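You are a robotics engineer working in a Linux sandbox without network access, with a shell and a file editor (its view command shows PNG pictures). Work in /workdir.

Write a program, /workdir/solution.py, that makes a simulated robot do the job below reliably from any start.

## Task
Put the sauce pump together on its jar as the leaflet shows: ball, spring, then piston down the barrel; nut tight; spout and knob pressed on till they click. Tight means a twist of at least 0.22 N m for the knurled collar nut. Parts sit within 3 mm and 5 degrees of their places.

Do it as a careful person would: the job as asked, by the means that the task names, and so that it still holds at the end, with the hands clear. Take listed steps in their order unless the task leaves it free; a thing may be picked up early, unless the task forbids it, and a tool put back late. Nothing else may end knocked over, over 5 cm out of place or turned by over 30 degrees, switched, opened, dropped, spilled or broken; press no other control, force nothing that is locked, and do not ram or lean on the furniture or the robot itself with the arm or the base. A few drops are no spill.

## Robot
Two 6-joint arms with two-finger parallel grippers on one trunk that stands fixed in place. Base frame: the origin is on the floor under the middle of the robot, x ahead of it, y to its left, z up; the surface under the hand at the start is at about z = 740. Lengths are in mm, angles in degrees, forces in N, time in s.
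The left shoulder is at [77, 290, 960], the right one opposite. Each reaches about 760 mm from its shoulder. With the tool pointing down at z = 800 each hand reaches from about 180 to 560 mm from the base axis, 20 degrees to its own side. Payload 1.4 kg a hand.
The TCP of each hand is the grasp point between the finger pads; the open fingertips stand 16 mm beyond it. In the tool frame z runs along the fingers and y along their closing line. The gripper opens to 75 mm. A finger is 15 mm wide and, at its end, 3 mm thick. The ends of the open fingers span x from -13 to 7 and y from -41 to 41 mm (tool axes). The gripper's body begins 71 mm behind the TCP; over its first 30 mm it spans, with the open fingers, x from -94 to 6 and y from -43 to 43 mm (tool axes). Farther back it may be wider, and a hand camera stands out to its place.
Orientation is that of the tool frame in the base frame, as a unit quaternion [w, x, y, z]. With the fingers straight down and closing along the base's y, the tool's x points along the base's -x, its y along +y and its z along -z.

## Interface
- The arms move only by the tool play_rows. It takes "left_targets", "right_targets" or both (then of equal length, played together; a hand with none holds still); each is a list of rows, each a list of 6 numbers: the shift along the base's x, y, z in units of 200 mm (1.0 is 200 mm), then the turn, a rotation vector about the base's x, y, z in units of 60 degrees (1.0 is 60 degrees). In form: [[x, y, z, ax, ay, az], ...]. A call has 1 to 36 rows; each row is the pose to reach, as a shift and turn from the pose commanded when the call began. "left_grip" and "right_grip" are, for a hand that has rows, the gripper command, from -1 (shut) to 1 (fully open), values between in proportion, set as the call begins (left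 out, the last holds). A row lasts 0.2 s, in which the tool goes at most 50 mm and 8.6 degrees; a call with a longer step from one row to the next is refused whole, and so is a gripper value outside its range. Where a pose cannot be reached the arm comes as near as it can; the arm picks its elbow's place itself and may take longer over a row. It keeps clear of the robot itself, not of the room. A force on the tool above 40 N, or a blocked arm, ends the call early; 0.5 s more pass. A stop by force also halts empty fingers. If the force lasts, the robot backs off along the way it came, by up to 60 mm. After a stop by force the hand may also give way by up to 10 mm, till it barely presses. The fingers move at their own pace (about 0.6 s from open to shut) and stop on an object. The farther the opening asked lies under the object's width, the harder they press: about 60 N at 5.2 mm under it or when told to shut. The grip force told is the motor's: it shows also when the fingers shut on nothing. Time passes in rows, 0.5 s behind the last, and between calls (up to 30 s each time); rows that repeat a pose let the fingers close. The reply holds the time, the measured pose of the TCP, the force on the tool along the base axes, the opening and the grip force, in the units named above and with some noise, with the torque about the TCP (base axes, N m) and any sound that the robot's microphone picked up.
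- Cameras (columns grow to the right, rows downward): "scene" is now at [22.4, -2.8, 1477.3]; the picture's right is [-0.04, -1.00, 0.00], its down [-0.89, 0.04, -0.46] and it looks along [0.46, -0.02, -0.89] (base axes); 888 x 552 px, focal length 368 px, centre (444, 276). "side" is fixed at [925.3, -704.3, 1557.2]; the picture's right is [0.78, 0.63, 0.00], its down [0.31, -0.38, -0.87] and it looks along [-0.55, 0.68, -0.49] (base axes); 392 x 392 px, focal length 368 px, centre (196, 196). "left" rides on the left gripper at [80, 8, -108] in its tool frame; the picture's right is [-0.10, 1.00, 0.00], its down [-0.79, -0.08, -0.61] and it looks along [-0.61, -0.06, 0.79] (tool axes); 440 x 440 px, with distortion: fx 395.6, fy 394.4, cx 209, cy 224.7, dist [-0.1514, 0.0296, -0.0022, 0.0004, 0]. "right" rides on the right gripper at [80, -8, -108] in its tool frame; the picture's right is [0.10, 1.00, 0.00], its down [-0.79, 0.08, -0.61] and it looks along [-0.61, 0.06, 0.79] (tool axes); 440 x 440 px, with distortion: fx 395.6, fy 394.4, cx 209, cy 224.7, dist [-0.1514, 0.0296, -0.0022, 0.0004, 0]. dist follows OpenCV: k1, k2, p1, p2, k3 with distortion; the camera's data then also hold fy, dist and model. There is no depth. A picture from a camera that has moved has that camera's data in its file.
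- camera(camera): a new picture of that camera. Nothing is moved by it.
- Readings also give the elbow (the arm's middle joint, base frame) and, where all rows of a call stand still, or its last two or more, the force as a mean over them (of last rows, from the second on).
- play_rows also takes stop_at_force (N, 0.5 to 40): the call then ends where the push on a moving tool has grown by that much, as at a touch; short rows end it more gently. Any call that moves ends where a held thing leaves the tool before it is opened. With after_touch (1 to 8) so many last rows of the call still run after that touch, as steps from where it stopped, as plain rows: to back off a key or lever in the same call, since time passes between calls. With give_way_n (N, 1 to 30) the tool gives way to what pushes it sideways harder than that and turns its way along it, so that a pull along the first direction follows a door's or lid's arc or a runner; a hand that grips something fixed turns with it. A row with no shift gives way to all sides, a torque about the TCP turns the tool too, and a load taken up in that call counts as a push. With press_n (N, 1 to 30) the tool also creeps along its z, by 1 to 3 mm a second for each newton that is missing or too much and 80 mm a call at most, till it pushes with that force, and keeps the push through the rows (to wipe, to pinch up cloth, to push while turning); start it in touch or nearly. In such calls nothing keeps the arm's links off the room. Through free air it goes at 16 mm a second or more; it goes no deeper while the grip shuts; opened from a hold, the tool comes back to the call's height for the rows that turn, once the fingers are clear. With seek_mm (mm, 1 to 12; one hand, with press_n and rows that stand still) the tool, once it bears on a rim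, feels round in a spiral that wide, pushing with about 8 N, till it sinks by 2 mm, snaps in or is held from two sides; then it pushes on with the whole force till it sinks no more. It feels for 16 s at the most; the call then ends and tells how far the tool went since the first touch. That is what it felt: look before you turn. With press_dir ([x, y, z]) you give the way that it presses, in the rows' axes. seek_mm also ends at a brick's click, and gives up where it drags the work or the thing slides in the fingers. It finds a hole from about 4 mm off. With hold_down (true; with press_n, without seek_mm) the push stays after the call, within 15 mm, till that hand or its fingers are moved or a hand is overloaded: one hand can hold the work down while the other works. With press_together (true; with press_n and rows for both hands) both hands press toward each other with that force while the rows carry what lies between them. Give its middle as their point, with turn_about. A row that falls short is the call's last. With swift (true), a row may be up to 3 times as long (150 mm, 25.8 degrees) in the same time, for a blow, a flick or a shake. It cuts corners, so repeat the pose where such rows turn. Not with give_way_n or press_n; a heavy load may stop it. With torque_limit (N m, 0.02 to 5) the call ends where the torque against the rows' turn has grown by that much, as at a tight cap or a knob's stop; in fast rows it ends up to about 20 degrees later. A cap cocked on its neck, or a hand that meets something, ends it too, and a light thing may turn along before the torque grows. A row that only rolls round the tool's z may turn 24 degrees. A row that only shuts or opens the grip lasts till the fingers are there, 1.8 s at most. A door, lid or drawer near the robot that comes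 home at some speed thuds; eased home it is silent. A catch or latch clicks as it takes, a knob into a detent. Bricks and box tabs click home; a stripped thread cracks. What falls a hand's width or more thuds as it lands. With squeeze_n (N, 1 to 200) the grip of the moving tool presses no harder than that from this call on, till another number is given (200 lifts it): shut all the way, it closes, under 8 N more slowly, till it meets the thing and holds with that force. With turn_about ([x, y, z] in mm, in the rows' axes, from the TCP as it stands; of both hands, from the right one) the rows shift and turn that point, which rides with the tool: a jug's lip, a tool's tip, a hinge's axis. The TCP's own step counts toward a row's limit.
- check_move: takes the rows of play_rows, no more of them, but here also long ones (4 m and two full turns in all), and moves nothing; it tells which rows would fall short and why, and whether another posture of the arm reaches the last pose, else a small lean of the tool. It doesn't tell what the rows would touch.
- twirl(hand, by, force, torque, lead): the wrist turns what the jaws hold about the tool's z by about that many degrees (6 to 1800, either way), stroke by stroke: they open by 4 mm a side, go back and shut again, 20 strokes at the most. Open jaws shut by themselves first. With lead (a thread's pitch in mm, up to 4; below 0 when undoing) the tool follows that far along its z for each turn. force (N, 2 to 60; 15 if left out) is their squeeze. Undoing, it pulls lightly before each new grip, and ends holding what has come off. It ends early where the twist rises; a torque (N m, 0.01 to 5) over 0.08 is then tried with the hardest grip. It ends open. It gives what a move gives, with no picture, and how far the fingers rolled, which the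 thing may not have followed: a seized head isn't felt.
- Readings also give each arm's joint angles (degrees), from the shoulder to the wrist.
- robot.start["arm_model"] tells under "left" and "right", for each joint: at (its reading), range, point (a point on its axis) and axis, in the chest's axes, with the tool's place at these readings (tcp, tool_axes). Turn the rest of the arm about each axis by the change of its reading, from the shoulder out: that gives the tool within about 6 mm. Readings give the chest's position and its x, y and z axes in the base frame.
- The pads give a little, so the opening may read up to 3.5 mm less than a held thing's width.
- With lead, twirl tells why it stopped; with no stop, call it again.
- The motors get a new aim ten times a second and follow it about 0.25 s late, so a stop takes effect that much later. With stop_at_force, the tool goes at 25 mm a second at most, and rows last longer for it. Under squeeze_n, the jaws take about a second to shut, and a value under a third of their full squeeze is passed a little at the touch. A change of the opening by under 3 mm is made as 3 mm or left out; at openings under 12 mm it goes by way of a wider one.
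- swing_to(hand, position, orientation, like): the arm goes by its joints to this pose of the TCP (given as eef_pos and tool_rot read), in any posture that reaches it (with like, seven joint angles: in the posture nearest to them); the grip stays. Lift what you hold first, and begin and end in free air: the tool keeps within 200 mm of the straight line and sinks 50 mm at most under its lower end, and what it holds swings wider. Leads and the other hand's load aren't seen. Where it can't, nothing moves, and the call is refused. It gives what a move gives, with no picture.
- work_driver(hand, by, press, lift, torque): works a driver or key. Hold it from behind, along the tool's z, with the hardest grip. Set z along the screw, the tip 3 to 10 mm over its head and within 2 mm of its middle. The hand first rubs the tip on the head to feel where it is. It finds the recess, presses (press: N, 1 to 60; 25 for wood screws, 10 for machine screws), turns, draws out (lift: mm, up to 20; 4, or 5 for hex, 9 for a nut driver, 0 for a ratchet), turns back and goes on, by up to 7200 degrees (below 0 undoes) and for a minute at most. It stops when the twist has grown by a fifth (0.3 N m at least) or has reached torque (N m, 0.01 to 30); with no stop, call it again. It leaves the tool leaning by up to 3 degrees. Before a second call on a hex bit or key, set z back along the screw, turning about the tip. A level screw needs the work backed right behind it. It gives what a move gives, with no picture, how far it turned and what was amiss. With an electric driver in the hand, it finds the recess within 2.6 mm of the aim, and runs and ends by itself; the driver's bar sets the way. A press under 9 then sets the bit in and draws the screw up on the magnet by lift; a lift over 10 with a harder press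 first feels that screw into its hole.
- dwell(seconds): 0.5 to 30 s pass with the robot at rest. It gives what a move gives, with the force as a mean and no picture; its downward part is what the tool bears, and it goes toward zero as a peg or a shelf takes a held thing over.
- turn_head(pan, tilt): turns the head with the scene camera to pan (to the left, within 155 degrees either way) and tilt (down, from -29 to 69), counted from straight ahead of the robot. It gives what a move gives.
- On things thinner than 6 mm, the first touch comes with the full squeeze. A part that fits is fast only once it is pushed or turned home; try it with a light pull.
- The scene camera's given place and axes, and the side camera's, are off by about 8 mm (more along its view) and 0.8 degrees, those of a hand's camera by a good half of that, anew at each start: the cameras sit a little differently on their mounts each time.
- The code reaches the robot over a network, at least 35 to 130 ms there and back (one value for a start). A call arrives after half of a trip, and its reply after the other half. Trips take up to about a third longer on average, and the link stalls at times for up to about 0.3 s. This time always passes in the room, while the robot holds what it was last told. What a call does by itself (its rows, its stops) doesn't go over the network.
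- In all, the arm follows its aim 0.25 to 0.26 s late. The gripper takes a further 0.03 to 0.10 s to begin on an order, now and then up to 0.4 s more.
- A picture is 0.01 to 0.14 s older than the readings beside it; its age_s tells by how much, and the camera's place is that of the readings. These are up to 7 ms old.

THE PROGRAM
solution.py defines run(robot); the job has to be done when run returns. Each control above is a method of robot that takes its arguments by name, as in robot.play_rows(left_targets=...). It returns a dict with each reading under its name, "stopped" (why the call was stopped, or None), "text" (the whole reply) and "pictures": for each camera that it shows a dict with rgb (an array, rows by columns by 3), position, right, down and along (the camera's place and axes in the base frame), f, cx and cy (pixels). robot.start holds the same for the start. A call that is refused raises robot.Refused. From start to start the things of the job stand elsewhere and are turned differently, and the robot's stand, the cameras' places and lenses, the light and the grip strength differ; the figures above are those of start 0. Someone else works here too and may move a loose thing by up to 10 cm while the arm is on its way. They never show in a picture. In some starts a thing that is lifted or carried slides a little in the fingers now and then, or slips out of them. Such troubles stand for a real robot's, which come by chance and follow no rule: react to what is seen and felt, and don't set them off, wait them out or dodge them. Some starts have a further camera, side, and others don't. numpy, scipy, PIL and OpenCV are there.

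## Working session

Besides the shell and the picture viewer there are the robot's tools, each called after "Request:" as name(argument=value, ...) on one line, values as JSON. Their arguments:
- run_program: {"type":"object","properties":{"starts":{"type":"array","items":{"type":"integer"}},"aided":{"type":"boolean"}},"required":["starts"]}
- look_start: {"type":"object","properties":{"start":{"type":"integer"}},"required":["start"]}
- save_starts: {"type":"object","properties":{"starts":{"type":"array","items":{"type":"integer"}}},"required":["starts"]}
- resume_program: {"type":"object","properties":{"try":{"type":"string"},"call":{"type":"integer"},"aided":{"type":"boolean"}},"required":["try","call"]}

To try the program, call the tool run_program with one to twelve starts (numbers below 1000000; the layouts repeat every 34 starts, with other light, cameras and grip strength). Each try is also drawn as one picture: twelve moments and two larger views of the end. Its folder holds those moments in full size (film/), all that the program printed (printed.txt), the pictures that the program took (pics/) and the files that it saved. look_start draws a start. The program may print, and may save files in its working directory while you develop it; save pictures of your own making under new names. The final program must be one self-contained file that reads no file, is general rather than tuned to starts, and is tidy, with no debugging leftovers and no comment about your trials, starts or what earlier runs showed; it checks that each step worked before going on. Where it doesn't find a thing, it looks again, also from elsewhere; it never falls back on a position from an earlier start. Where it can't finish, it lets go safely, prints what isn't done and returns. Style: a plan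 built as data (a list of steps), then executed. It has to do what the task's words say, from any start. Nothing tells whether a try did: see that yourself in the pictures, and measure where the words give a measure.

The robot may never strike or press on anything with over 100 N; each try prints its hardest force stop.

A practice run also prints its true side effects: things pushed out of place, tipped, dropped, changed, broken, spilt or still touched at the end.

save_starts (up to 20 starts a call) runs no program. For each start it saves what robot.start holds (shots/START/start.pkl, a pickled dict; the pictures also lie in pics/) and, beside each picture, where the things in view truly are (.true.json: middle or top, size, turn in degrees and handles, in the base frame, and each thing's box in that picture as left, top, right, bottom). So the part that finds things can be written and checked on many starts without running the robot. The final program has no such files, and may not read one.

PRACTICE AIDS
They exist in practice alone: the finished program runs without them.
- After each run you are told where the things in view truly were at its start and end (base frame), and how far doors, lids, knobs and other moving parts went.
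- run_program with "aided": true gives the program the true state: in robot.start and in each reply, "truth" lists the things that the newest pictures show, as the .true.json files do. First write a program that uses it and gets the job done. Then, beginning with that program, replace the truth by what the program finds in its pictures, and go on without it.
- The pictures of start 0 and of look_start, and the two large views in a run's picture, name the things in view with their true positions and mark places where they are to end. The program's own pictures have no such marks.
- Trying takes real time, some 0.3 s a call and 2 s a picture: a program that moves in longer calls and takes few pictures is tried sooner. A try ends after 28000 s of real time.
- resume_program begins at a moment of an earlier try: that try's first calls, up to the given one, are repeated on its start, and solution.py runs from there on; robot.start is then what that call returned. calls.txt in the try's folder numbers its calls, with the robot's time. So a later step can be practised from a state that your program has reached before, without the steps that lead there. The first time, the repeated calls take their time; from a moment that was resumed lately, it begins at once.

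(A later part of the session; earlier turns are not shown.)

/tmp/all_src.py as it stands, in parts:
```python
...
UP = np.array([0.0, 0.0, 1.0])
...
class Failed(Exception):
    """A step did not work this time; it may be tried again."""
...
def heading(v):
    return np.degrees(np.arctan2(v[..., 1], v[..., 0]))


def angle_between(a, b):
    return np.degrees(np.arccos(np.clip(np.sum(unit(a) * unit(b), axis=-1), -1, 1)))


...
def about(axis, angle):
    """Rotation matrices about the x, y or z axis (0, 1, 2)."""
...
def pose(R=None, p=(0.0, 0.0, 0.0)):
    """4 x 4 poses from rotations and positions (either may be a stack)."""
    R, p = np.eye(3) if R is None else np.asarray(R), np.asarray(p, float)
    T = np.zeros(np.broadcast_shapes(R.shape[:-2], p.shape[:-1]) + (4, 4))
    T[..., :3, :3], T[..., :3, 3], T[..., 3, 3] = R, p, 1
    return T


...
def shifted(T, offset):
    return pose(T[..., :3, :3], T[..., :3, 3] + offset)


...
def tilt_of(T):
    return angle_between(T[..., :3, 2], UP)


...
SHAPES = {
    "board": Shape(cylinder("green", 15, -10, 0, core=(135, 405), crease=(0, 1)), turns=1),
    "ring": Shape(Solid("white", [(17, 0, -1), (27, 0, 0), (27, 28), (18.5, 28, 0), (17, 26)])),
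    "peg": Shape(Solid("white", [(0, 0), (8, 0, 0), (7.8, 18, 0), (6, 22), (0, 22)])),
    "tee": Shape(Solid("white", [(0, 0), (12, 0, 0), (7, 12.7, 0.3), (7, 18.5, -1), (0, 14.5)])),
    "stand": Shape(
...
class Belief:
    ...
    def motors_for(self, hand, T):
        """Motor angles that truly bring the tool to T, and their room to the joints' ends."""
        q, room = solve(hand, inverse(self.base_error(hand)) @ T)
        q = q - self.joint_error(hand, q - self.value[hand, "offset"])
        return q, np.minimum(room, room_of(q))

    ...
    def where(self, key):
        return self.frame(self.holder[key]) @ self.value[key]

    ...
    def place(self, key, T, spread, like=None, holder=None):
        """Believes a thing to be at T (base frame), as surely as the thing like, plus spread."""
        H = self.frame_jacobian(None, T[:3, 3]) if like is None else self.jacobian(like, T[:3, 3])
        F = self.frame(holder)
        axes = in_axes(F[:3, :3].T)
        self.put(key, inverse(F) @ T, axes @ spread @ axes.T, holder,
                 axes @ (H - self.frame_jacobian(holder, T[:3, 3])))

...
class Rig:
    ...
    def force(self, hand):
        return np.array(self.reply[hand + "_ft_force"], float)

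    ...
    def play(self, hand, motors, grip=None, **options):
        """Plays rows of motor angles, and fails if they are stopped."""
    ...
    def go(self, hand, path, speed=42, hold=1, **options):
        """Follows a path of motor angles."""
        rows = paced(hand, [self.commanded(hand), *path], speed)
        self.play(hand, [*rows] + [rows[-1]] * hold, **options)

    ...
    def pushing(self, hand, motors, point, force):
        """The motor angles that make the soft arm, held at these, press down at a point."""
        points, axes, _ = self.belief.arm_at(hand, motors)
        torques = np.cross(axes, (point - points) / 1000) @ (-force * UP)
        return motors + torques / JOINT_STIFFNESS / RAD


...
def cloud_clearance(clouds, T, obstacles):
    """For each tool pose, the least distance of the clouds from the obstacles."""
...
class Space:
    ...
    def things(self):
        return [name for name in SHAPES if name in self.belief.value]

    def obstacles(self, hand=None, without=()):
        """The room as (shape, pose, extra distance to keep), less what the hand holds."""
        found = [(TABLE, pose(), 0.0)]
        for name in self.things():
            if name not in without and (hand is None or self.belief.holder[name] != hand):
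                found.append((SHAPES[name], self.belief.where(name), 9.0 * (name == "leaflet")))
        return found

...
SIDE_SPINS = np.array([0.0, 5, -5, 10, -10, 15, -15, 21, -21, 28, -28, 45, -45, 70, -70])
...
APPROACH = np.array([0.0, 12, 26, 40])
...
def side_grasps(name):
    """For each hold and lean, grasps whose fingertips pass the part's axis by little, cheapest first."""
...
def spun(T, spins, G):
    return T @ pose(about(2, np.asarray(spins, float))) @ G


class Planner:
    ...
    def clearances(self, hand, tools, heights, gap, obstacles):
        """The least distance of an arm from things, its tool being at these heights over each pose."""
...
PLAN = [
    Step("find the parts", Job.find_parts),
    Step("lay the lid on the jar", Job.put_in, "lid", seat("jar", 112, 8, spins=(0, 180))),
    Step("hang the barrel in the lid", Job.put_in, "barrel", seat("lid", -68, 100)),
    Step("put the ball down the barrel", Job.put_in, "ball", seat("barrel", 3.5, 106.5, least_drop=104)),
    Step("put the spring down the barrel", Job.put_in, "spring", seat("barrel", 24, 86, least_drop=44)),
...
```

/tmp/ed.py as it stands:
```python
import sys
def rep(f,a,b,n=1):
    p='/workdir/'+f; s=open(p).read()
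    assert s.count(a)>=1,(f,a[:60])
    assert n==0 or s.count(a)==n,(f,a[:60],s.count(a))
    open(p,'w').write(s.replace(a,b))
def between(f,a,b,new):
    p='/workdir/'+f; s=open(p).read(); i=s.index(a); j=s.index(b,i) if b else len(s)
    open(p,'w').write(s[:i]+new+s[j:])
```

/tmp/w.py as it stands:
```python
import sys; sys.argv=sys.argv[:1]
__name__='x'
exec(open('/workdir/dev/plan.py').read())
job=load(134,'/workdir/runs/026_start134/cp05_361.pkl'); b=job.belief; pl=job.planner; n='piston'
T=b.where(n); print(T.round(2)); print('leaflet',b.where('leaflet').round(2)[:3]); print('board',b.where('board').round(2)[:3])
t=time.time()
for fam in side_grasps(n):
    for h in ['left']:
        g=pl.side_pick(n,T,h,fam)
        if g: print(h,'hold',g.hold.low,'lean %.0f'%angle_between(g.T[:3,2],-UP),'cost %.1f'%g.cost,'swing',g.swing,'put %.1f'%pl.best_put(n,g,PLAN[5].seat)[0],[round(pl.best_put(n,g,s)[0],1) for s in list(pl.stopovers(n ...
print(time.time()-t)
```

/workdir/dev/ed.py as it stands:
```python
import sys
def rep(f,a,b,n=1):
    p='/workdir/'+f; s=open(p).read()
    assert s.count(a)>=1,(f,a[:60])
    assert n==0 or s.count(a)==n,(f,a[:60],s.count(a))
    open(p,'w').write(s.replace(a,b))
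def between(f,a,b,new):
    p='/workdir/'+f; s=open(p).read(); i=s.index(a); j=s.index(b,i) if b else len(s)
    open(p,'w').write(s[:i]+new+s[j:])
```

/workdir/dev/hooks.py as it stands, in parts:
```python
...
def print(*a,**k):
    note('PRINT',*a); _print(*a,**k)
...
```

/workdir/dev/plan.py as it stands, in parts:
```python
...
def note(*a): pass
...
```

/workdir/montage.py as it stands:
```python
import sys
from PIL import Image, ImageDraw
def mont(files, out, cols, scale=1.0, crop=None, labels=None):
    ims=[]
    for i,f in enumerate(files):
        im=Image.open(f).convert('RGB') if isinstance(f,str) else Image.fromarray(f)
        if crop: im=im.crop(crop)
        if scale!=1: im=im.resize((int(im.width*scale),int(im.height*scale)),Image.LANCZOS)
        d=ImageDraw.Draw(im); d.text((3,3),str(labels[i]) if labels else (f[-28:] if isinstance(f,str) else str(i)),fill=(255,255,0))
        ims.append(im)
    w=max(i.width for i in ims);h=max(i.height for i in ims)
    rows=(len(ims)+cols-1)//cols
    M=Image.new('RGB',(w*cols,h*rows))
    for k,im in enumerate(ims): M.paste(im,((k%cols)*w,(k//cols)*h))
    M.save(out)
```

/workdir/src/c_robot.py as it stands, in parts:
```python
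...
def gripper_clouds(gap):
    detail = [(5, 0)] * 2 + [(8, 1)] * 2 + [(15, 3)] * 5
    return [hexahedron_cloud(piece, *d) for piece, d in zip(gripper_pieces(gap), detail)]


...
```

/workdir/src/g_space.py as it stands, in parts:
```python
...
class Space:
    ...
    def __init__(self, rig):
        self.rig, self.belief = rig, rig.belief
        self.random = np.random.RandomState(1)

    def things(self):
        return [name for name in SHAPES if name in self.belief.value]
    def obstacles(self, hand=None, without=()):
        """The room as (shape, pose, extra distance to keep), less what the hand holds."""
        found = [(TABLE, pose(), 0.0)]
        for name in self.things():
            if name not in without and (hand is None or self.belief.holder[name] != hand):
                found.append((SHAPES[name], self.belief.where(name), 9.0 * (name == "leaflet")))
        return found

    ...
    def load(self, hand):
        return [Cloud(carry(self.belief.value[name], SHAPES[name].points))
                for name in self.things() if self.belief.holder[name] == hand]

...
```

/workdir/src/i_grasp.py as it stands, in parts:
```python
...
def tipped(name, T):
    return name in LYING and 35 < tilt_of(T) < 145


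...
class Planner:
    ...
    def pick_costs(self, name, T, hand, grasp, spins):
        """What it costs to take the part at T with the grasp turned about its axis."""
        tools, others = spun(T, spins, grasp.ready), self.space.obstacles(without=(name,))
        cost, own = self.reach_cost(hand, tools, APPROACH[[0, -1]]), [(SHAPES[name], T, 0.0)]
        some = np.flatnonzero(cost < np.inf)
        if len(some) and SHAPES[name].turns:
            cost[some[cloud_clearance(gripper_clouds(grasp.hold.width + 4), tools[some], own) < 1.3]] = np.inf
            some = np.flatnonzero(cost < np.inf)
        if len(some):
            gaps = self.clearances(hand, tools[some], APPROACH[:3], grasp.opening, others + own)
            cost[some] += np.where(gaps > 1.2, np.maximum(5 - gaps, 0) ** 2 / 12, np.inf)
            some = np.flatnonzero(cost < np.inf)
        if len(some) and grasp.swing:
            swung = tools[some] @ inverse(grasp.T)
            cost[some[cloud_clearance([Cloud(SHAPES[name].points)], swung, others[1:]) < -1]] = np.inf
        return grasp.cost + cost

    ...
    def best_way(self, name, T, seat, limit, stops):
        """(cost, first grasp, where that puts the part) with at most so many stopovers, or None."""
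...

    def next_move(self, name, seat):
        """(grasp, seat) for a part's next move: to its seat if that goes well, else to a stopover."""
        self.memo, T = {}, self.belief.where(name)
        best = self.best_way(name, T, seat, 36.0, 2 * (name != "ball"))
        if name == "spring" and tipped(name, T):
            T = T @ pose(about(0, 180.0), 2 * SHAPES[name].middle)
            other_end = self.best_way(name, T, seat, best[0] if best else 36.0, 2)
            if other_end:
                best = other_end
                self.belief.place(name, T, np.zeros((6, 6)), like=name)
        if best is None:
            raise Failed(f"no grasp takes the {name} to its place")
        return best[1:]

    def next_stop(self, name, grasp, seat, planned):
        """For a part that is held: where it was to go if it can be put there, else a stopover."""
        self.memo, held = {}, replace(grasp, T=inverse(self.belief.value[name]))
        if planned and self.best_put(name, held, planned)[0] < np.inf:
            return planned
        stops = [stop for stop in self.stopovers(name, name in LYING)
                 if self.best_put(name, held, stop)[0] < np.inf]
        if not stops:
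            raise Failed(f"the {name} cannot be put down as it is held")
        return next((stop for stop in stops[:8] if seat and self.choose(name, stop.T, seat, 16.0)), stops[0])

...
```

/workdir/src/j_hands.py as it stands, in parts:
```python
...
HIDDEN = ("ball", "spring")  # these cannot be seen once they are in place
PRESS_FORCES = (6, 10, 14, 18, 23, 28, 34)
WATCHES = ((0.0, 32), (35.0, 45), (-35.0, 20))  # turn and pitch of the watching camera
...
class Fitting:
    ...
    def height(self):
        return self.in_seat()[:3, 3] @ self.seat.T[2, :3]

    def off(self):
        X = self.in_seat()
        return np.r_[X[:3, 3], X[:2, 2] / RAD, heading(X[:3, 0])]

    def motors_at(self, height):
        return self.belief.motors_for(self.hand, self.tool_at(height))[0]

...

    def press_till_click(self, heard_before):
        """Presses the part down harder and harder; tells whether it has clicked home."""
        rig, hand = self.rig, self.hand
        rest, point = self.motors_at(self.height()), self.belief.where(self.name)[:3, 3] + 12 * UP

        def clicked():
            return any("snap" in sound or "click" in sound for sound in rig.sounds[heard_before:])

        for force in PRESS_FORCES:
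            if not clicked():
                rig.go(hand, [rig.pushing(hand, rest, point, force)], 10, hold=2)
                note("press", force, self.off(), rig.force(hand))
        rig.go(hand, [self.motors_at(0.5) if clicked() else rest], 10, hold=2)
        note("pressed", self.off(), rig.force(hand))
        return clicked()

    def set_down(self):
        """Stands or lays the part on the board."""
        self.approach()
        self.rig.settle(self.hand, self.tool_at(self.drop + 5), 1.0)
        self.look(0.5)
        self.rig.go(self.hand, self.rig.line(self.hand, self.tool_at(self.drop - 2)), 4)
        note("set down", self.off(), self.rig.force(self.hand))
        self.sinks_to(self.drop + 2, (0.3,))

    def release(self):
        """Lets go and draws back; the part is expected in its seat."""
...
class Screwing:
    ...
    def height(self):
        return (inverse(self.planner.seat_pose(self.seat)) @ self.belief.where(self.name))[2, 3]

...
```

```bash
cd /workdir && cat >> /tmp/w.py <<'EOF'
h='left'; spins=SIDE_SPINS+heading(T[2,:3]); obs=job.space.obstacles(without=(n,))+[(SHAPES[n],T,0.)]; names=['table']+[x for x in job.space.things() if x!=n]+['own']
for fam in side_grasps(n):
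    best=None
    for g in fam:
        if g.swing: continue
        tools=spun(T,spins,g.ready)
        room=np.min([b.motors_for(h,shifted(tools,z*UP))[1] for z in (0,40)],0)
        if room.max()<-3: continue
        cl=pl.clearances(h,tools,APPROACH[:3],g.opening,obs)
        sc=np.minimum(room-2,cl-1.2); i=sc.argmax()
        if best is None or sc[i]>best[0]: best=(sc[i],room[i],cl[i],g,tools[i],SIDE_SPINS[i])
    if best and best[0]>-6:
        g=best[3]; per=[pl.clearances(h,best[4][None],APPROACH[:3],g.opening,[o])[0] for o in obs]; k=np.argsort(per)[:2]
        print(g.hold.low,'lean %.0f'%angle_between(g.T[:3,2],-UP),'room %.1f cl %.1f'%best[1:3],'spin',best[5],[(names[j],round(per[j],1)) for j in k],[int(cloud_clearance([c],best[4][None],[obs[k[0]]])[0]) for c in gripper_clouds(g.opening)],b.motors_for(h,best[4])[0].round())
EOF
python3 /tmp/w.py | tail -22; cat src/c_robot.py
```

```text
board [[  1.    -0.01   0.   397.37]
 [  0.01   1.    -0.   106.85]
 [ -0.     0.     1.   749.96]]
4.357133865356445
30 lean 117 room 8.1 cl -0.2 spin -10.0 [('leaflet', np.float64(-0.2)), ('table', np.float64(2.6))] [25, 0, 19, -10, -11, -10, -8, 25, 25] [ -9.  72. -47. -45.  -5.  13.]
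1.5 lean 110 room -1.3 cl -2.6 spin 5.0 [('leaflet', np.float64(-2.6)), ('table', np.float64(5.3))] [25, -2, 25, -7, -11, -9, 13, 25, 25] [-14.  76. -58. -28.   8.  12.]
58 lean 123 room 5.7 cl -0.8 spin -5.0 [('leaflet', np.float64(-10.0)), ('table', np.float64(-0.8))] [25, 22, 25, -10, -10, -12, -11, 25, 25] [-10.  75. -52. -49.   1.  12.]
30 lean 123 room 18.3 cl -0.0 spin -10.0 [('leaflet', np.float64(-0.0)), ('table', np.float64(0.1))] [25, 0, 18, -10, -11, -12, 4, 25, 25] [ -9.  64. -29. -61.  -4.  13.]
1.5 lean 117 room 7.6 cl 0.5 spin 21.0 [('table', np.float64(0.5)), ('leaflet', np.float64(0.6))] [0, 15, 21, 25, 25, 25, 25, 25, 25] [-20.  72. -48. -37.  25.  10.]
58 lean 129 room 13.2 cl -0.9 spin 5.0 [('leaflet', np.float64(-10.0)), ('table', np.float64(-0.9))] [25, 21, 25, -9, -12, -12, 0, 25, 25] [-14.  69. -39. -60.  12.   8.]
30 lean 129 room 24.6 cl -0.2 spin -10.0 [('leaflet', np.float64(-0.2)), ('table', np.float64(1.3))] [25, 0, 17, -10, -12, -12, 16, 25, 25] [-10.  59. -17. -74.  -2.  14.]
1.5 lean 123 room 19.7 cl -0.1 spin 15.0 [('lid', np.float64(-1.2)), ('jar', np.float64(-0.5))] [25, 25, 25, 25, 25, 25, -1, 25, 17] [-18.  61. -26. -56.  21.   9.]
30 lean 135 room 29.8 cl -0.0 spin -10.0 [('leaflet', np.float64(-0.0)), ('table', np.float64(1.2))] [25, 0, 19, -10, -12, 0, 25, 25, 25] [-10.  55.  -7. -86.   0.  15.]
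58 lean 135 room 20.8 cl -1.0 spin 5.0 [('leaflet', np.float64(-9.8)), ('table', np.float64(-1.0))] [25, 21, 25, -9, -12, -10, 8, 25, 25] [-14.  64. -25. -75.  13.   7.]
1.5 lean 129 room 26.3 cl -0.4 spin 15.0 [('lid', np.float64(-1.7)), ('jar', np.float64(-1.2))] [25, 25, 25, 25, 25, 25, -1, 25, 17] [-19.  56. -13. -70.  22.   7.]
30 lean 140 room 29.3 cl -0.1 spin 15.0 [('lid', np.float64(-5.5)), ('jar', np.float64(-1.1))] [25, 25, 25, 25, 25, 25, 0, 25, 25] [-18.  57.  -8. -88.  23.   2.]
58 lean 140 room 25.5 cl -1.1 spin 5.0 [('leaflet', np.float64(-10.5)), ('table', np.float64(-1.1))] [25, 21, 25, -10, -12, -11, 16, 25, 25] [-15.  61. -16. -86.  14.   6.]
58 lean 145 room 30.2 cl -1.2 spin 0.0 [('leaflet', np.float64(-10.8)), ('board', np.float64(-1.2))] [25, 20, 25, -10, -11, -2, 23, 25, 25] [-14.  58.  -7. -98.  11.   8.]
1.5 lean 135 room 31.5 cl -0.4 spin 15.0 [('jar', np.float64(-3.7)), ('lid', np.float64(-0.7))] [25, 25, 17, 25, -3, -1, 0, 25, 22] [-19.  53.  -4. -83.  23.   5.]
1.5 lean 140 room 36.0 cl -0.5 spin 10.0 [('jar', np.float64(-1.2)), ('leaflet', np.float64(-0.5))] [25, 25, 18, 25, -1, 2, 9, 25, 25] [-18.  50.   5. -94.  20.   5.]
1.5 lean 145 room 39.2 cl -0.9 spin 10.0 [('jar', np.float64(-1.2)), ('board', np.float64(-0.9))] [25, 25, 17, 25, 0, 1, 9, 25, 25] [ -19.   49.   11. -105.   20.    4.]
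30 lean 145 room 35.1 cl -0.2 spin 0.0 [('leaflet', np.float64(-6.4)), ('board', np.float64(-0.2))] [25, 1, 25, -6, 4, 22, 25, 25, 25] [ -14.   53.    3. -102.   12.    9.]
# ---------------------------------------------------------------- the robot's own shape

OPEN = 75.0
# Cross-sections of a finger: z, and there its least x, greatest x and thickness.
FINGER = [(16.0, -9.0, 5.2, 3.0), (-11.0, -30.0, 5.8, 7.3), (-52.0, -60.0, 6.5, 23.5)]
# The finger's outline as its camera sees it: (z, x) of the back edge, (z, thickness) in front.
FINGER_BACK = np.array([(-32, -43.1), (-20, -35.0), (0, -22.3), (6, -17.9), (12, -12.3), (16, -8.7)])
FINGER_FRONT = np.array([(-40, 18.6), (-12, 7.5), (-6, 6.5), (16, 2.9)])
FINGER_PAD = 0.75


def box(low, high):
    return np.array(list(itertools.product(*zip(low, high))), float)


def gripper_pieces(gap):
    """Corners of convex pieces in the tool frame: the fingers' four first, then the rest."""
    pieces = [np.array([(x, side * (gap / 2 + t), z) for z, back, front, thick in FINGER[k:k + 2]
                        for x in (back, front) for t in (0, thick)])
              for k in (0, 1) for side in (-1, 1)]
    half = max(gap / 2 + 36, 56)
    camera = carry(pose(about(1, -37.7), (80, 0, -108)), box((-13, -21, -26), (13, 21, 0)))
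    return pieces + [box((-92, -half, -71), (7, half, -52)), box((-94, -45, -95), (7, 45, -71)),
                     box((-76, -32, -200), (-12, 32, -95)), camera, box((-12, -12, -130), (80, 12, -116))]


class Fingers:
    """The fingers as a shape to fit, which tells how their camera sits."""
    colour, size, width, spacing, middle = "black", 48.0, 48.0, 2.0, np.zeros(3)

    def __init__(self, gap):
        self.solids, rows, points = (self,), [], []
        z = np.arange(15.0, -38, -1.5)
        for side in (-1, 1):
            inner = np.c_[np.interp(z, *FINGER_BACK.T), 0 * z + side * (gap / 2 + FINGER_PAD), z]
            outer = np.c_[5.4 - z / 50, side * (gap / 2 + np.interp(z, *FINGER_FRONT.T)), z]
            tip = np.array([(5.1, side * (gap / 2 + t), 16.0) for t in (1.3, 1.8, 2.3)])
            for line, outward in ((inner[z > -31], (0, -side, 0)), (outer, (0, side, 0)), (tip, UP)):
                rows.append(np.c_[line, unit(np.gradient(line, axis=0)),
                                  np.tile([*outward, 1, 0], (len(line), 1))])
            points.append((inner + outer) / 2)
        self.rows, self.points = np.vstack(rows), np.vstack(points)
        self.normals = np.tile([0.7, 0, -0.7], (len(self.points), 1))
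        self.colours = np.array([self.colour] * len(self.points))

    def outline(self, eye, spacing):
        return self.rows

    def hides(self, points, eye):
        return np.zeros(len(points), bool)


class Cloud:
    """Points on the surface of a piece that moves with the tool."""

    def __init__(self, points, padding=0.0):
        self.points, self.padding = points, padding
        self.centre = (points.min(0) + points.max(0)) / 2
        self.radius = norm(points - self.centre).max() + padding


def hexahedron_cloud(corners, spacing, padding):
    cube = corners.reshape(2, 2, 2, 3)
    steps = [np.linspace(0, 1, int(norm(np.diff(cube, axis=k)).max() / spacing + 2)) for k in range(3)]
    points = np.einsum("ai,bj,ck,ijkx->abcx", *[np.c_[1 - t, t] for t in steps], cube)
    inner = np.zeros(points.shape[:3], bool)
    inner[1:-1, 1:-1, 1:-1] = True
    return Cloud(points[~inner], padding)


@functools.lru_cache(64)
def gripper_clouds(gap):
    detail = [(5, 0)] * 2 + [(8, 1)] * 2 + [(15, 3)] * 5
    return [hexahedron_cloud(piece, *d) for piece, d in zip(gripper_pieces(gap), detail)]


class Boxes:
    """The boxes round some pieces, as an obstacle."""

    def __init__(self, pieces):
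        self.centres = np.array([(piece.max(0) + piece.min(0)) / 2 for piece in pieces])
        self.halves = np.array([np.ptp(piece, axis=0) / 2 for piece in pieces])

    def distance(self, points):
        d = np.abs(points[..., None, :] - self.centres) - self.halves
        return (norm(np.maximum(d, 0)) + np.minimum(d.max(-1), 0)).min(-1)


class Balls:
    def __init__(self, centres, radii):
        self.centres, self.radii = centres, radii

    def distance(self, points):
        return (norm(points[..., None, :] - self.centres) - self.radii).min(-1)


def skeleton(points, axes):
    """An arm's shoulder, elbow, forearm's bend, knuckle, wrist and wrist motor."""
    shoulder, elbow, knuckle, wrist = np.moveaxis(points[..., 1:5, :], -2, 0)
    bend = 0.75 * elbow + 0.25 * knuckle + 0.15 * np.cross(knuckle - elbow, axes[..., 2, :])
    return np.stack([shoulder, elbow, bend, knuckle, wrist, wrist + 60 * axes[..., 4, :]], -2)


# Balls along the skeleton: after which of its points, at what share of the way, how large.
LINKS = np.array([(0, t, 42) for t in np.linspace(0, 1, 7)] + [(2, t, 42) for t in np.linspace(0, 1, 6)]
                 + [(3, 0.5, 42), (3, 1, 42), (4, 1, 42)])
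FAR_FROM_HAND = 10  # so many of them, from the shoulder out, can be met by the arm's own hand


def link_balls(points, axes):
    bones, first = skeleton(points, axes), LINKS[:, 0].astype(int)
    return bones[..., first, :] + np.diff(bones, axis=-2)[..., first, :] * LINKS[:, 1:2]


TABLE = Boxes([box((100, -900, 600), (1100, 900, TABLE_Z))])
TRUNK = Boxes([box((-300, -520, 600), (156, 520, 868)), box((-300, -520, 600), (146, 520, 874)),
               box((-60, -50, 870), (50, 50, 1500))]
              + [box(base - [36, 36, 100], base + [36, 36, 0]) for base in BASES.values()])
```

```bash
cd /workdir && cat > /tmp/e2.py <<'EOF'
exec(open('/workdir/dev/ed.py').read())
rep('src/g_space.py','''        self.random = np.random.RandomState(1)
''','''        self.random = np.random.RandomState(1)
        self.cramped = False  # whether a part can be had only by keeping less distance
''')
rep('src/g_space.py','''9.0 * (name == "leaflet")))''','''(3.0 if self.cramped else 9.0) * (name == "leaflet")))''')
rep('src/i_grasp.py','''np.where(gaps > 1.2, np.maximum(5 - gaps, 0) ** 2 / 12, np.inf)''','''np.where(gaps > (0.2 if self.space.cramped else 1.2), np.maximum(5 - gaps, 0) ** 2 / 12, np.inf)''')
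between('src/i_grasp.py','    def next_move(self','    def next_stop(self','''    def next_move(self, name, seat):
        """(grasp, seat) for a part's next move: to its seat if that goes well, else to a stopover."""
        for self.space.cramped in (False, True):
            self.memo, T = {}, self.belief.where(name)
            best = self.best_way(name, T, seat, 36.0, 2 * (name != "ball"))
            if name == "spring" and tipped(name, T):
                T = T @ pose(about(0, 180.0), 2 * SHAPES[name].middle)
                other_end = self.best_way(name, T, seat, best[0] if best else 36.0, 2)
                if other_end:
                    best = other_end
                    self.belief.place(name, T, np.zeros((6, 6)), like=name)
            if best:
                return best[1:]
        raise Failed(f"no grasp takes the {name} to its place")

''')
rep('src/j_hands.py','PRESS_FORCES = (6, 10, 14, 18, 23, 28, 34)','PRESS_FORCES = (10, 14, 18, 22, 26, 30, 34)')
between('src/j_hands.py','    def press_till_click(self','    def set_down(self','''    def press_till_click(self, heard_before):
        """Gives the part ever harder pushes; tells whether it has clicked home."""
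        rig, hand = self.rig, self.hand
        rest, point = self.motors_at(self.height()), self.belief.where(self.name)[:3, 3] + 12 * UP

        def clicked():
            return any("snap" in sound or "click" in sound for sound in rig.sounds[heard_before:])

        rig.go(hand, [rig.pushing(hand, rest, point, 4.0)], 10)
        for peak in PRESS_FORCES:
            if clicked():
                break
            rising = np.linspace(4.0, peak, int(peak / 4) + 1)
            try:
                rig.play(hand, [rig.pushing(hand, rest, point, force) for force in [*rising, peak, *rising[::-1]]])
            except Failed:
                if not clicked():
                    raise
            note("press", peak, self.off(), rig.force(hand))
        return clicked()

    def ease_off(self):
        self.rig.go(self.hand, [self.motors_at(0.5)], 10, hold=2)
        note("pressed", self.off(), self.rig.force(self.hand))

''')
EOF
python3 /tmp/e2.py; cat > /tmp/w2.py <<'EOF'
import sys; sys.argv=sys.argv[:1]
__name__='x'
exec(open('/workdir/dev/plan.py').read())
job=load(134,'/workdir/runs/026_start134/cp05_361.pkl'); b=job.belief; pl=job.planner; n='piston'
t=time.time()
for k in range(3):
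    g,stop=pl.next_move(n,PLAN[5].seat); print(g.hand,g.cost,g.hold,angle_between(g.T[:3,2],-UP),stop.holder,stop.T[:3,3],tilt_of(stop.T),time.time()-t,job.space.cramped)
    if stop.holder: break
    b.place(n,stop.T,np.eye(6))
EOF
python3 /tmp/w2.py; grep -vE "pic [0-9]+ (left|right|scene) .* .* .* .* " runs/026_start107/log.txt | cut -c1-150 | head -70
```

```text
left 2.9205630141617136 Hold(width=23.6, low=1.5, high=14, squeeze=50, cost=0.3, inset=0.0) 129.0 None [394.38 423.47 762.94] 94.5 17.448001623153687 True
left 1.6704518885440078 Hold(width=12, low=30, high=54, squeeze=50, cost=0.0, inset=0.0) 88.0 barrel [ 0.  0. 88.] 0.0 20.994081497192383 False
[0] #### STEP 0 find the parts t 0.0 real 0
[6] find leaflet 4 0.91: 0.94/0.96/1.00
[6] pic 1 scene leaflet 0.94/2
[6] find jar 4 0.82: 0.92/0.63/1.00
[6] pic 1 scene jar 0.91/2
[6] find lid 4 0.86: 0.88/0.92/1.00
[6] pic 1 scene lid 0.88/0
[6] find nut 4 0.84: 0.89/0.80/0.72
[6] pic 1 scene nut 0.89/0
[6] find bush 2 0.63: 0.78/0.79/0.81
[6] pic 1 scene bush 0.75/1
[6] find knob 1 0.81: 0.90/0.65/1.00
[6] pic 1 scene knob 0.90/0
[6] find piston 1 0.78: 0.89/0.66/0.86
[6] pic 1 scene piston 0.88/2
[6] find barrel 4 0.76: 0.85/0.84/1.00
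[6] pic 1 scene barrel 0.85/3
[6] find spring 4 0.70: 0.71/0.99/1.00
[6] pic 1 scene spring 0.71/0
[9] pic 2 left jar 0.90/1 board 0.82/1
[13] pic 3 left board 0.83/0 ring 0.92/1
[21] pic 5 right board 0.87/2
[21] pic 5 right spout 0.87/4
[21] sure spout [ 388.3 -271.9  778.9] 0.39
[21] label 0.71
[24] pic 6 right board 0.90/1 spout 0.86/4
[24] pic 6 right nut 0.86/5
[24] sure nut [ 195.4 -277.   765.5] 0.01
[24] pic 6 right knob 0.91/1
[24] sure knob [ 276.4 -343.8  759.8] 0.0
[29] pic 7 left board 0.90/0
[29] find bush 1 0.14: 0.49/0.76/1.00
[32] pic 8 left board 0.85/1
[32] find bush 1 0.72: 0.85/0.96/1.00
[32] pic 8 left bush 0.84/1
[35] pic 9 left board 0.90/0
[35] pic 9 left !bush 0.45/4
[35] find bush 1 0.14: 0.48/0.53/1.00
[38] pic 10 left board 0.82/0 ring 0.86/0
[38] pic 10 left !spring 0.64/4
[38] find piston 1 0.31: 0.65/0.47/0.46
[41] pic 11 left ring 0.84/0
[41] find piston 1 0.70: 0.81/0.76/0.79
[41] pic 11 left piston 0.84/2
[45] pic 12 left board 0.84/0 ring 0.81/0
[45] pic 12 left !piston 0.43/13
[45] pic 12 left spring 0.68/5
[45] sure spring [480.2 207.7 781.6] 0.01
[45] find piston 2 0.36: 0.85/0.63/0.79
[48] pic 13 left ball 0.87/0
[48] sure ball [264.9 214.4 772. ] 0.31
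[51] pic 14 left barrel 0.82/3
[51] sure barrel [480.4 309.8 804.9] 0.02
[54] pic 15 left board 0.76/1 barrel 0.80/4
[54] pic 15 left lid 0.81/7
[54] sure lid [373.5 417.5 766. ] 0.01
[57] find bush 2 0.59: 0.73/0.82/0.83
[57] pic 16 scene bush 0.74/1
[60] pic 17 left board 0.89/25
[60] find bush 1 None
[63] pic 18 left board 0.86/0
[63] find bush 1 0.73: 0.84/0.96/1.00
[63] pic 18 left bush 0.84/1
[66] pic 19 left board 0.88/1
[66] pic 19 left !bush 0.41/0
[66] find bush 1 0.16: 0.44/0.71/1.00
[73] pic 20 right jar 0.92/2 board 0.84/1
[73] find bush 0 None
[77] find bush 0 None
[81] pic 22 right board 0.84/2 nut 0.91/2
```

```bash
cd /workdir && cat src/h_find.py; python3 - <<'EOF'
exec(open('/workdir/montage.py').read().split("if __name__")[0])
import glob
fs=[glob.glob('/workdir/runs/026_start107/o%03d_*.jpg'%i)[0] for i in (7,8,9,10,11,12)]
mont(fs,'/workdir/v/a.png',3,0.6)
EOF
```

```text
# ---------------------------------------------------------------- searching

@dataclass(frozen=True)
class Looks:
    """What tells a thing in a picture: a colour, where on it that is, and how it may have tipped."""
    colour: str
    mark: tuple
    size: float
    least_colour: float = 0.4
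    tilts: tuple = ()
    rare_tilts: tuple = ()


LOOKS = {
    "leaflet": Looks("white", (73, 0, 132), 240),
    "jar": Looks("black", (0, 0, 115), 100, 0.3),
    "lid": Looks("white", (0, 0, 12), 90, 0.4, (), (20, 165)),
    "nut": Looks("black", (0, 0, 20), 45, 0.4, (18,), (90, 180)),
    "bush": Looks("yellow", (0, 0, 12), 32, 0.4, (32,), (132, 180)),
    "knob": Looks("brown", (0, 0, 13), 28, 0.3, (27,), (90, 180)),
    "piston": Looks("blue", (0, 0, 8), 18, 0.2, (LYING["piston"],), (50, 72)),
    "barrel": Looks("white", (0, 0, 95), 40, 0.2, (LYING["barrel"],), (60, 180)),
    "spout": Looks("white", (0, 0, 17), 22, 0.4, (), (90,)),
    "spring": Looks("wire", (0, 0, 32), 24, 0.6, (LYING["spring"],)),
    "ball": Looks("mirror", (0, 0, 7.5), 13),
}
SQUAT = ("lid", "nut", "bush", "knob")  # these can stay leaning on the board's edge


def attitudes(name, tilts):
    """Orientations to try for a thing at these tilts."""
    turns = SHAPES[name].turns
    for tilt in tilts:
        period = 360 / turns if turns else 0 if tilt % 180 == 0 else 180 if name == "spring" else 360
        for yaw in np.arange(0, period, 12 if SHAPES[name].size > 30 else 24) if period else [0.0]:
            for sense in (1, -1) if turns and tilt == 90 else (1,):
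                yield about(2, yaw) @ about(0, sense * float(tilt))


class Finder:
    """Finds things that are not where they were believed to be, or not yet known."""

    def __init__(self, eyes):
        self.eyes, self.belief, self.space = eyes, eyes.belief, eyes.space

    def on_level(self, picture, uv, z):
        """Where the rays through pixels meet a level plane."""
        camera = self.belief.where(picture.camera)
        rays = picture.ray(np.asarray(uv, float)) @ camera[:3, :3].T
        return camera[:3, 3] + rays * ((z - camera[2, 3]) / np.minimum(rays[..., 2:], -0.05))

    def off_board(self, points):
        """How far points lie outside the board's outline; below 0 inside."""
        p = np.abs(carry(inverse(self.belief.where("board")), points)[..., :2])
        solid = SHAPES["board"].solids[0]
        return norm(np.maximum(p - solid.core, 0)) + np.minimum((p - solid.core).max(-1), 0) - solid.corners[1, 0]

    def find_board(self, picture):
        green = cv2.morphologyEx(np.uint8(picture.colours["green"] > 0.5), cv2.MORPH_OPEN, disk(3))
        _, labels, stats, _ = cv2.connectedComponentsWithStats(cv2.dilate(green, disk(15)))
        if len(stats) < 2:
            return False
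        v, u = np.nonzero(green * (labels == 1 + stats[1:, cv2.CC_STAT_AREA].argmax()))
        points = self.on_level(picture, np.c_[u, v], BOARD_Z)[:, :2].astype(np.float32)
        centre, sides, angle = cv2.minAreaRect(points)
        yaw = angle + 90 * (sides[0] > sides[1])
        best = (0, None)
        for turn in (0, 180):
            self.belief.put("board", pose(about(2, yaw + turn), [*centre, BOARD_Z]), spread_of(15, 0.1, 0.02, 2))
            for name, X in FIXTURES.items():
                self.belief.put(name, X, spread_of(0.2, 0.1, 0.05, 0.2), "board")
            whiteness = sum(View(picture, SHAPES[name], self.belief.relative(name, picture.camera)[0])
                            .scores(list(itertools.product(range(-6, 7, 2), repeat=2)))[1].max()
                            for name in ("ring", "peg", "tee"))
            best = max(best, (whiteness, self.belief.value["board"]), key=lambda option: option[0])
        self.belief.value["board"] = best[1]
        if self.eyes.sees(self.eyes.track(picture, ["board", "ring", "tee", "peg"]), "board"):
            return True
        for name in ("board", *FIXTURES):
            self.belief.forget(name)
        return False

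    def unexplained(self, picture, name):
        """The pixels that no other known thing covers."""
        into_camera, free = inverse(self.belief.where(picture.camera)), np.ones(picture.clear.shape, np.uint8)
        for other in self.space.things():
            if other not in (name, "board"):
                for rim in SHAPES[other].rims:
                    points = carry(into_camera @ self.belief.where(other), rim)
                    if points[:, 2].min() > 20:
                        hull = cv2.convexHull(np.rint(picture.project(points)).astype(np.int32))
                        cv2.polylines(cv2.fillConvexPoly(free, hull, 0), [hull], True, 0, 3)
        return free

    def seeds(self, picture, name, free, near):
        """Pixels at which the thing's colour gathers and nothing known explains it."""
        looks, into_camera = LOOKS[name], inverse(self.belief.where(picture.camera))
        step = 2
        uv = np.stack(np.meshgrid(*[np.arange(0, n, step) for n in picture.size]), -1)
        ground = self.on_level(picture, uv, BOARD_Z + looks.mark[2] / 2)
        depths = carry(into_camera, ground)[..., 2]
        wanted = (self.off_board(ground) < (480 if name == "leaflet" else 200)) & (ground[..., 0] > 130)
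        wanted &= picture.clear[::step, ::step] > depths
        if near is not None:
            wanted &= norm(ground[..., :2] - near[0][:2]) < near[1]
        if not wanted.any():
            return []
        depth = np.percentile(depths[wanted], 30)
        own = picture.wire(depth)[0] if looks.colour == "wire" else picture.colours[looks.colour]
        width = looks.size * picture.focal[0] / depth / step
        strength = (own * free)[::step, ::step].astype(np.float32)
        peaks = cv2.GaussianBlur(strength, (0, 0), 0.35 * width) - 0.9 * cv2.GaussianBlur(strength, (0, 0), width)
        ground_near = cv2.GaussianBlur(picture.ground[::step, ::step], (0, 0), width)
        peaks *= wanted * ramp(ground_near, 0.0, 0.5)
        found, least = [], max(0.015, 0.2 * peaks.max())
        while len(found) < 4 and peaks.max() > least:
            v, u = np.unravel_index(peaks.argmax(), peaks.shape)
            found.append(np.array([u, v]) * step)
            cv2.circle(peaks, (int(u), int(v)), int(0.8 * width + 1), 0, -1)
        return found

    def resting(self, picture, name, R, uv):
        """The pose in which the thing, so turned, rests with its mark at the pixel."""
        mark, low = R @ LOOKS[name].mark, R @ SHAPES[name].lowest(R)
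        for floor in (BOARD_Z, TABLE_Z):
            T = pose(R, self.on_level(picture, uv, floor + mark[2] - low[2]) - mark)
            under = T[:3, 3] + (R @ SHAPES[name].middle if tilt_of(T) % 180 < 1 else low)
            if self.off_board(under[None])[0] < 0:
                break
        return T

    def candidates(self, picture, name, seeds, tilts):
        """Poses (base frame) that explain the picture near the seeds, the likeliest first."""
        shape, into_camera, found = SHAPES[name], inverse(self.belief.where(picture.camera)), []
        for uv, R in itertools.product(seeds, attitudes(name, tilts)):
            view = View(picture, shape, into_camera @ self.resting(picture, name, R, uv))
            if len(view.rows) < 10:
                continue
            reach = max(0.45 * LOOKS[name].size, 0.3 * shape.size) * picture.focal[0] / view.depth
            steps = np.unique(np.rint(np.linspace(-reach, reach, 17)))
            shifts = np.array(list(itertools.product(steps, steps)))
            edge, colour = view.scores(shifts)
            score = edge + 0.5 * colour
            found.append((score.max(), self.resting(picture, name, R, uv + shifts[score.argmax()])))
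        return [T for _, T in sorted(found, key=lambda item: -item[0])]

    def doubtful(self, name, T):
        """Whether a thing at this pose may be leaning by more than one distant look tells."""
        if tilt_of(T) % 180 > 1:
            return True
        return name in SQUAT and -7 < self.off_board(T[None, :3, 3])[0] < SHAPES[name].solids[0].reach + 5

    def freedom(self, name, T):
        """How far from a first guess the thing may be."""
        slack = 3 + SHAPES[name].size / 25
        if not self.doubtful(name, T):
            spread = spread_of(slack, 0.1, 0.05, 6)
        elif name in LYING and abs(tilt_of(T) - LYING[name]) < 12:
            spread = spread_of(slack, 2.5, 3.5, 10)
        else:
            spread = spread_of(slack, 2.5, 10, 10)
        if not SHAPES[name].turns:
            keep = np.eye(6) - np.pad(0.95 * np.outer(T[:3, 2], T[:3, 2]), (3, 0))
            spread = keep @ spread @ keep.T
        lever = moved_to(place_of(T, SHAPES[name].middle), T[:3, 3])
        return lever @ spread @ lever.T

    @staticmethod
    def stands_out(picture, shape, T, free):
        """What share of the unexplained pixels round a thing's outline show bare board or table."""
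        inside = np.zeros(free.shape, np.uint8)
        for rim in shape.rims:
            cv2.fillConvexPoly(inside, cv2.convexHull(np.rint(picture.project(carry(T, rim))).astype(np.int32)), 1)
        around = (cv2.dilate(inside, disk(11)) > cv2.dilate(inside, disk(5))) & (free > 0) & (picture.clear > 9e3)
        return (picture.ground[around].sum() + 3) / (around.sum() + 5)

    def best_fit(self, picture, name, poses, free):
        """(worth, fit, pose tried) for the best of the first few poses."""
        best, others, shape = (0, None, None), self.eyes.hiders(name, picture.camera), SHAPES[name]
        into_camera = inverse(self.belief.where(picture.camera))
        axes = in_axes(into_camera[:3, :3])
        for T in poses[:5]:
            H = self.belief.jacobian(picture.camera, T[:3, 3])
            spread = axes @ (self.freedom(name, T) + H @ self.belief.P @ H.T) @ axes.T
            spread += fit_noise(picture, shape, into_camera @ T)
            fit = fit_shape(picture, shape, into_camera @ T, spread, others)
            if fit and fit.share > 0.3 and fit.colour > LOOKS[name].least_colour:
                apart = 1.0 if name == "leaflet" else self.stands_out(picture, shape, fit.T, free)
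                worth = (fit.matched + 0.25 * (fit.colour - 1) + 0.2 * min(fit.share - 0.7, 0)
                         + 0.6 * min(apart - 0.8, 0) - 0.002 * fit.surprise)
                best = max(best, (worth, fit, T), key=lambda option: option[0])
        return best

    def find(self, picture, name, near=None):
        """Searches a picture for a thing, if given near a (point, distance); tells whether it is there."""
        free = self.unexplained(picture, name)
        seeds = self.seeds(picture, name, free, near)
        worth, fit, T = 0.0, None, None
        for tilts, handicap in (((0,), 0.0), (LOOKS[name].tilts, 0.02), (LOOKS[name].rare_tilts, 0.08)):
            if tilts and worth < 0.9 - 1.5 * handicap:
                best = self.best_fit(picture, name, self.candidates(picture, name, seeds, tilts), free)
                if best[0] - handicap > worth:
                    worth, fit, T = best[0] - handicap, *best[1:]
        note("find", name, len(seeds), fit and "%.2f: %.2f/%.2f/%.2f" % (worth, fit.matched, fit.colour, fit.share))
        if worth < 0.5:
            return False
        R = (self.belief.where(picture.camera) @ fit.T)[:3, :3]
        if not self.doubtful(name, T):
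            R = turn_onto(R[:, 2], T[:3, 2]) @ R
        T = self.resting(picture, name, R, picture.project(place_of(fit.T, LOOKS[name].mark)))
        self.belief.put(name, T, self.freedom(name, T) + spread_of(8, 0, 0, 0))
        self.eyes.track(picture, [name])
        return True
```

View /workdir/v/a.png

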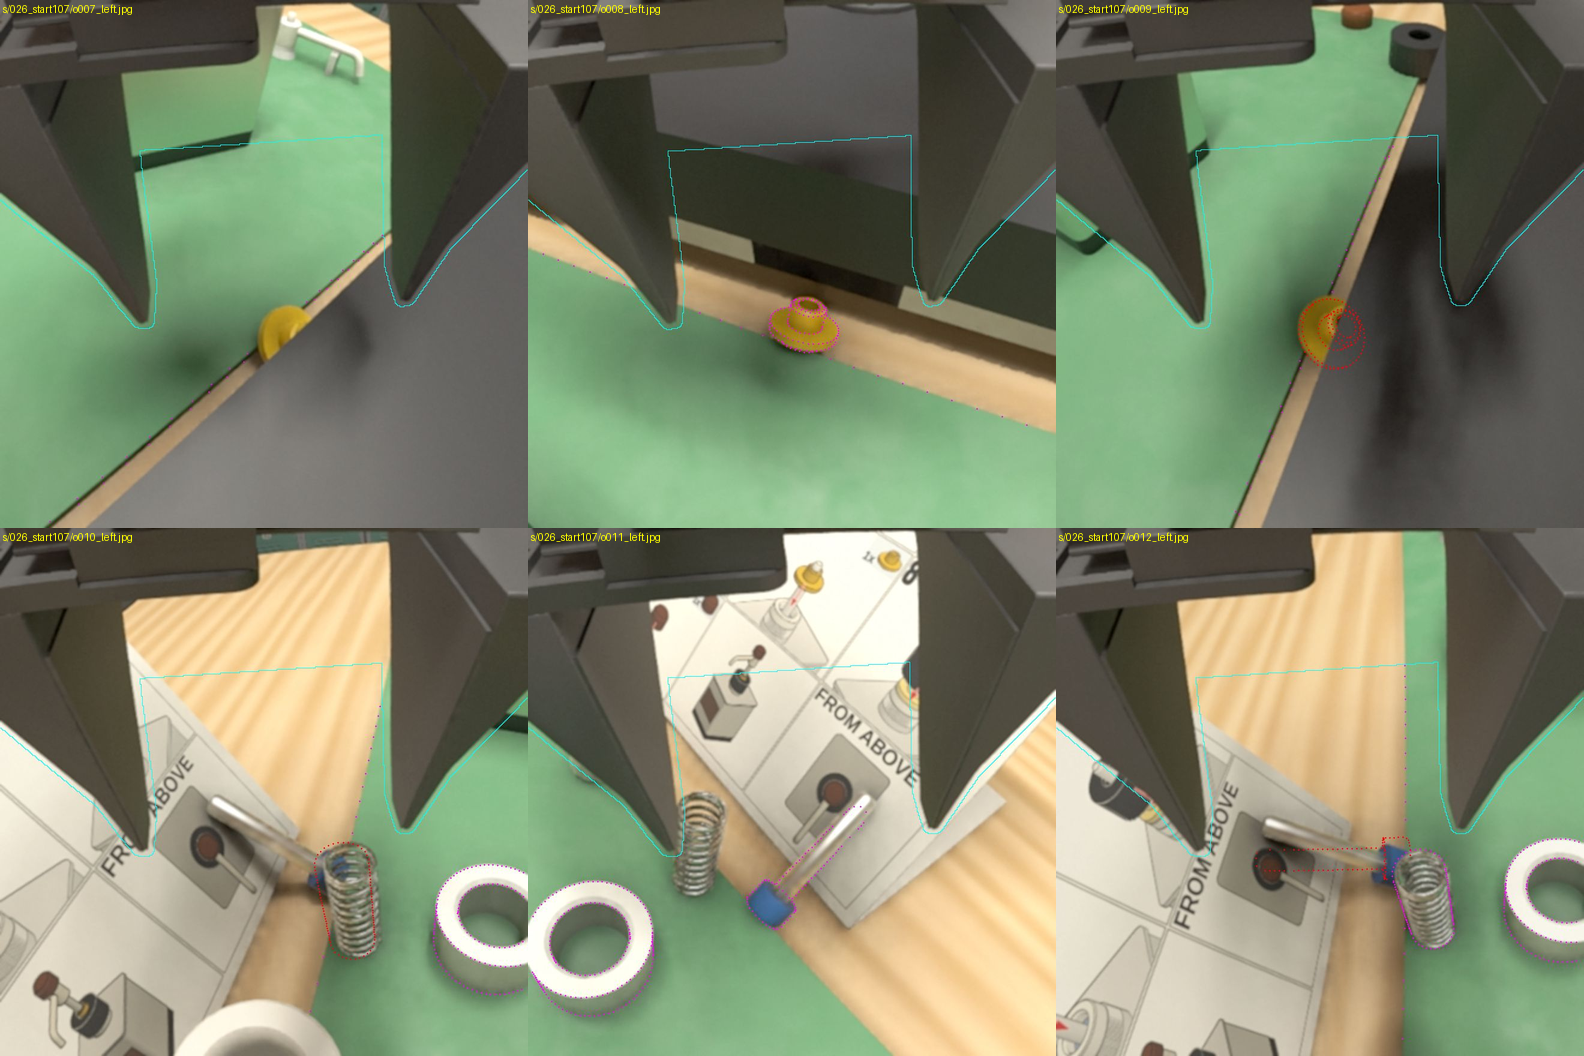

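```bash
cd /workdir && grep -E "piston|REPLY|PRINT|CRASH" runs/026_start107/log.txt | cut -c1-150 | tail -n +8 | head -30; grep -n "def \|^class " src/b_shapes.py; grep -h "TRUTH piston" runs/*_start5/log.txt | tail -2; cat dev/recs.py
```

```text
[92] REPLY play_rows None left hand out of reach, approached as far as the arm can: row 7 (row 7: the arm would meet the robot's body; short by 3.0 mm
[92] PRINT find the parts: the left arm was stopped: out of reach
[167] find piston 1 0.76: 0.89/0.65/0.88
[167] pic 43 scene piston 0.87/11
[170] find piston 1 0.38: 0.64/0.46/0.50
[171] CRASH point - self.found_from[name][1])
3:class Solid:
12:    def __init__(self, colour, profile, core=(0.0, 0.0), at=None):
28:    def _distance_field(self):
43:    def distance(self, points):
54:    def ring(self, r, z, spacing):
69:    def skin(self, spacing):
88:    def outline(self, eye, spacing):
126:    def hides(self, points, eye, slack):
142:def cylinder(colour, radius, z0, z1, at=None, core=(0.0, 0.0), crease=(1, 1)):
147:class MirrorBall(Solid):
150:    def __init__(self, radius):
156:    def outline(self, eye, spacing):
168:def tube(colour, radius, path):
178:class Shape:
181:    def __init__(self, *solids, turns=0):
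196:    def lowest(self, R):
201:    def distance(self, points):
204:    def hides(self, points, eye, slack=-0.35):
[163] TRUTH piston [531.0, 171.0, 776.0] [737.0, 816.0] yaw 16.0 tilt 49 belief [530.5 168.  775.9] 747.34 177.02 49.0
# helpers for rec.pkl
import os,json,re
def records(d):
    R=[]
    with open(d+'/rec.pkl','rb') as f:
        while True:
            try: R.append(pickle.load(f))
            except EOFError: return R
def belief_of(r):
    b=Belief.__new__(Belief)
    for k in('keys','value','holder','links','motors'): setattr(b,k,pickle.loads(pickle.dumps(r[k])))
    b.P=r['P'].astype(float); b.P=(b.P+b.P.T)/2+1e-9*np.eye(len(b.P)); return b
def raw_pics(d):
    return [f for f in sorted(glob.glob(d+'/pics/*.png'),key=lambda f:int(os.path.basename(f).split('_')[0])) if not os.path.basename(f).startswith('000')]
def picture_of(f,r):
    D=json.load(open(f[:-4]+'.json')); D['rgb']=cv2.imread(f)[...,::-1]
    return Picture(r['camera'],D,r['gain'])
class FakeRig:
    def __init__(s,b,gaps): s.belief=b; s.gaps=gaps
    def gap(s,h): return s.gaps[h]
def eyes_of(r,f):
    b=belief_of(r); rig=FakeRig(b,r['gaps']); sp=Space(rig); e=Eyes(rig,sp); e.sure=set(r['sure']); pic=picture_of(f,r); e.mask_robot(pic); e.picture=pic
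    return e,pic
```

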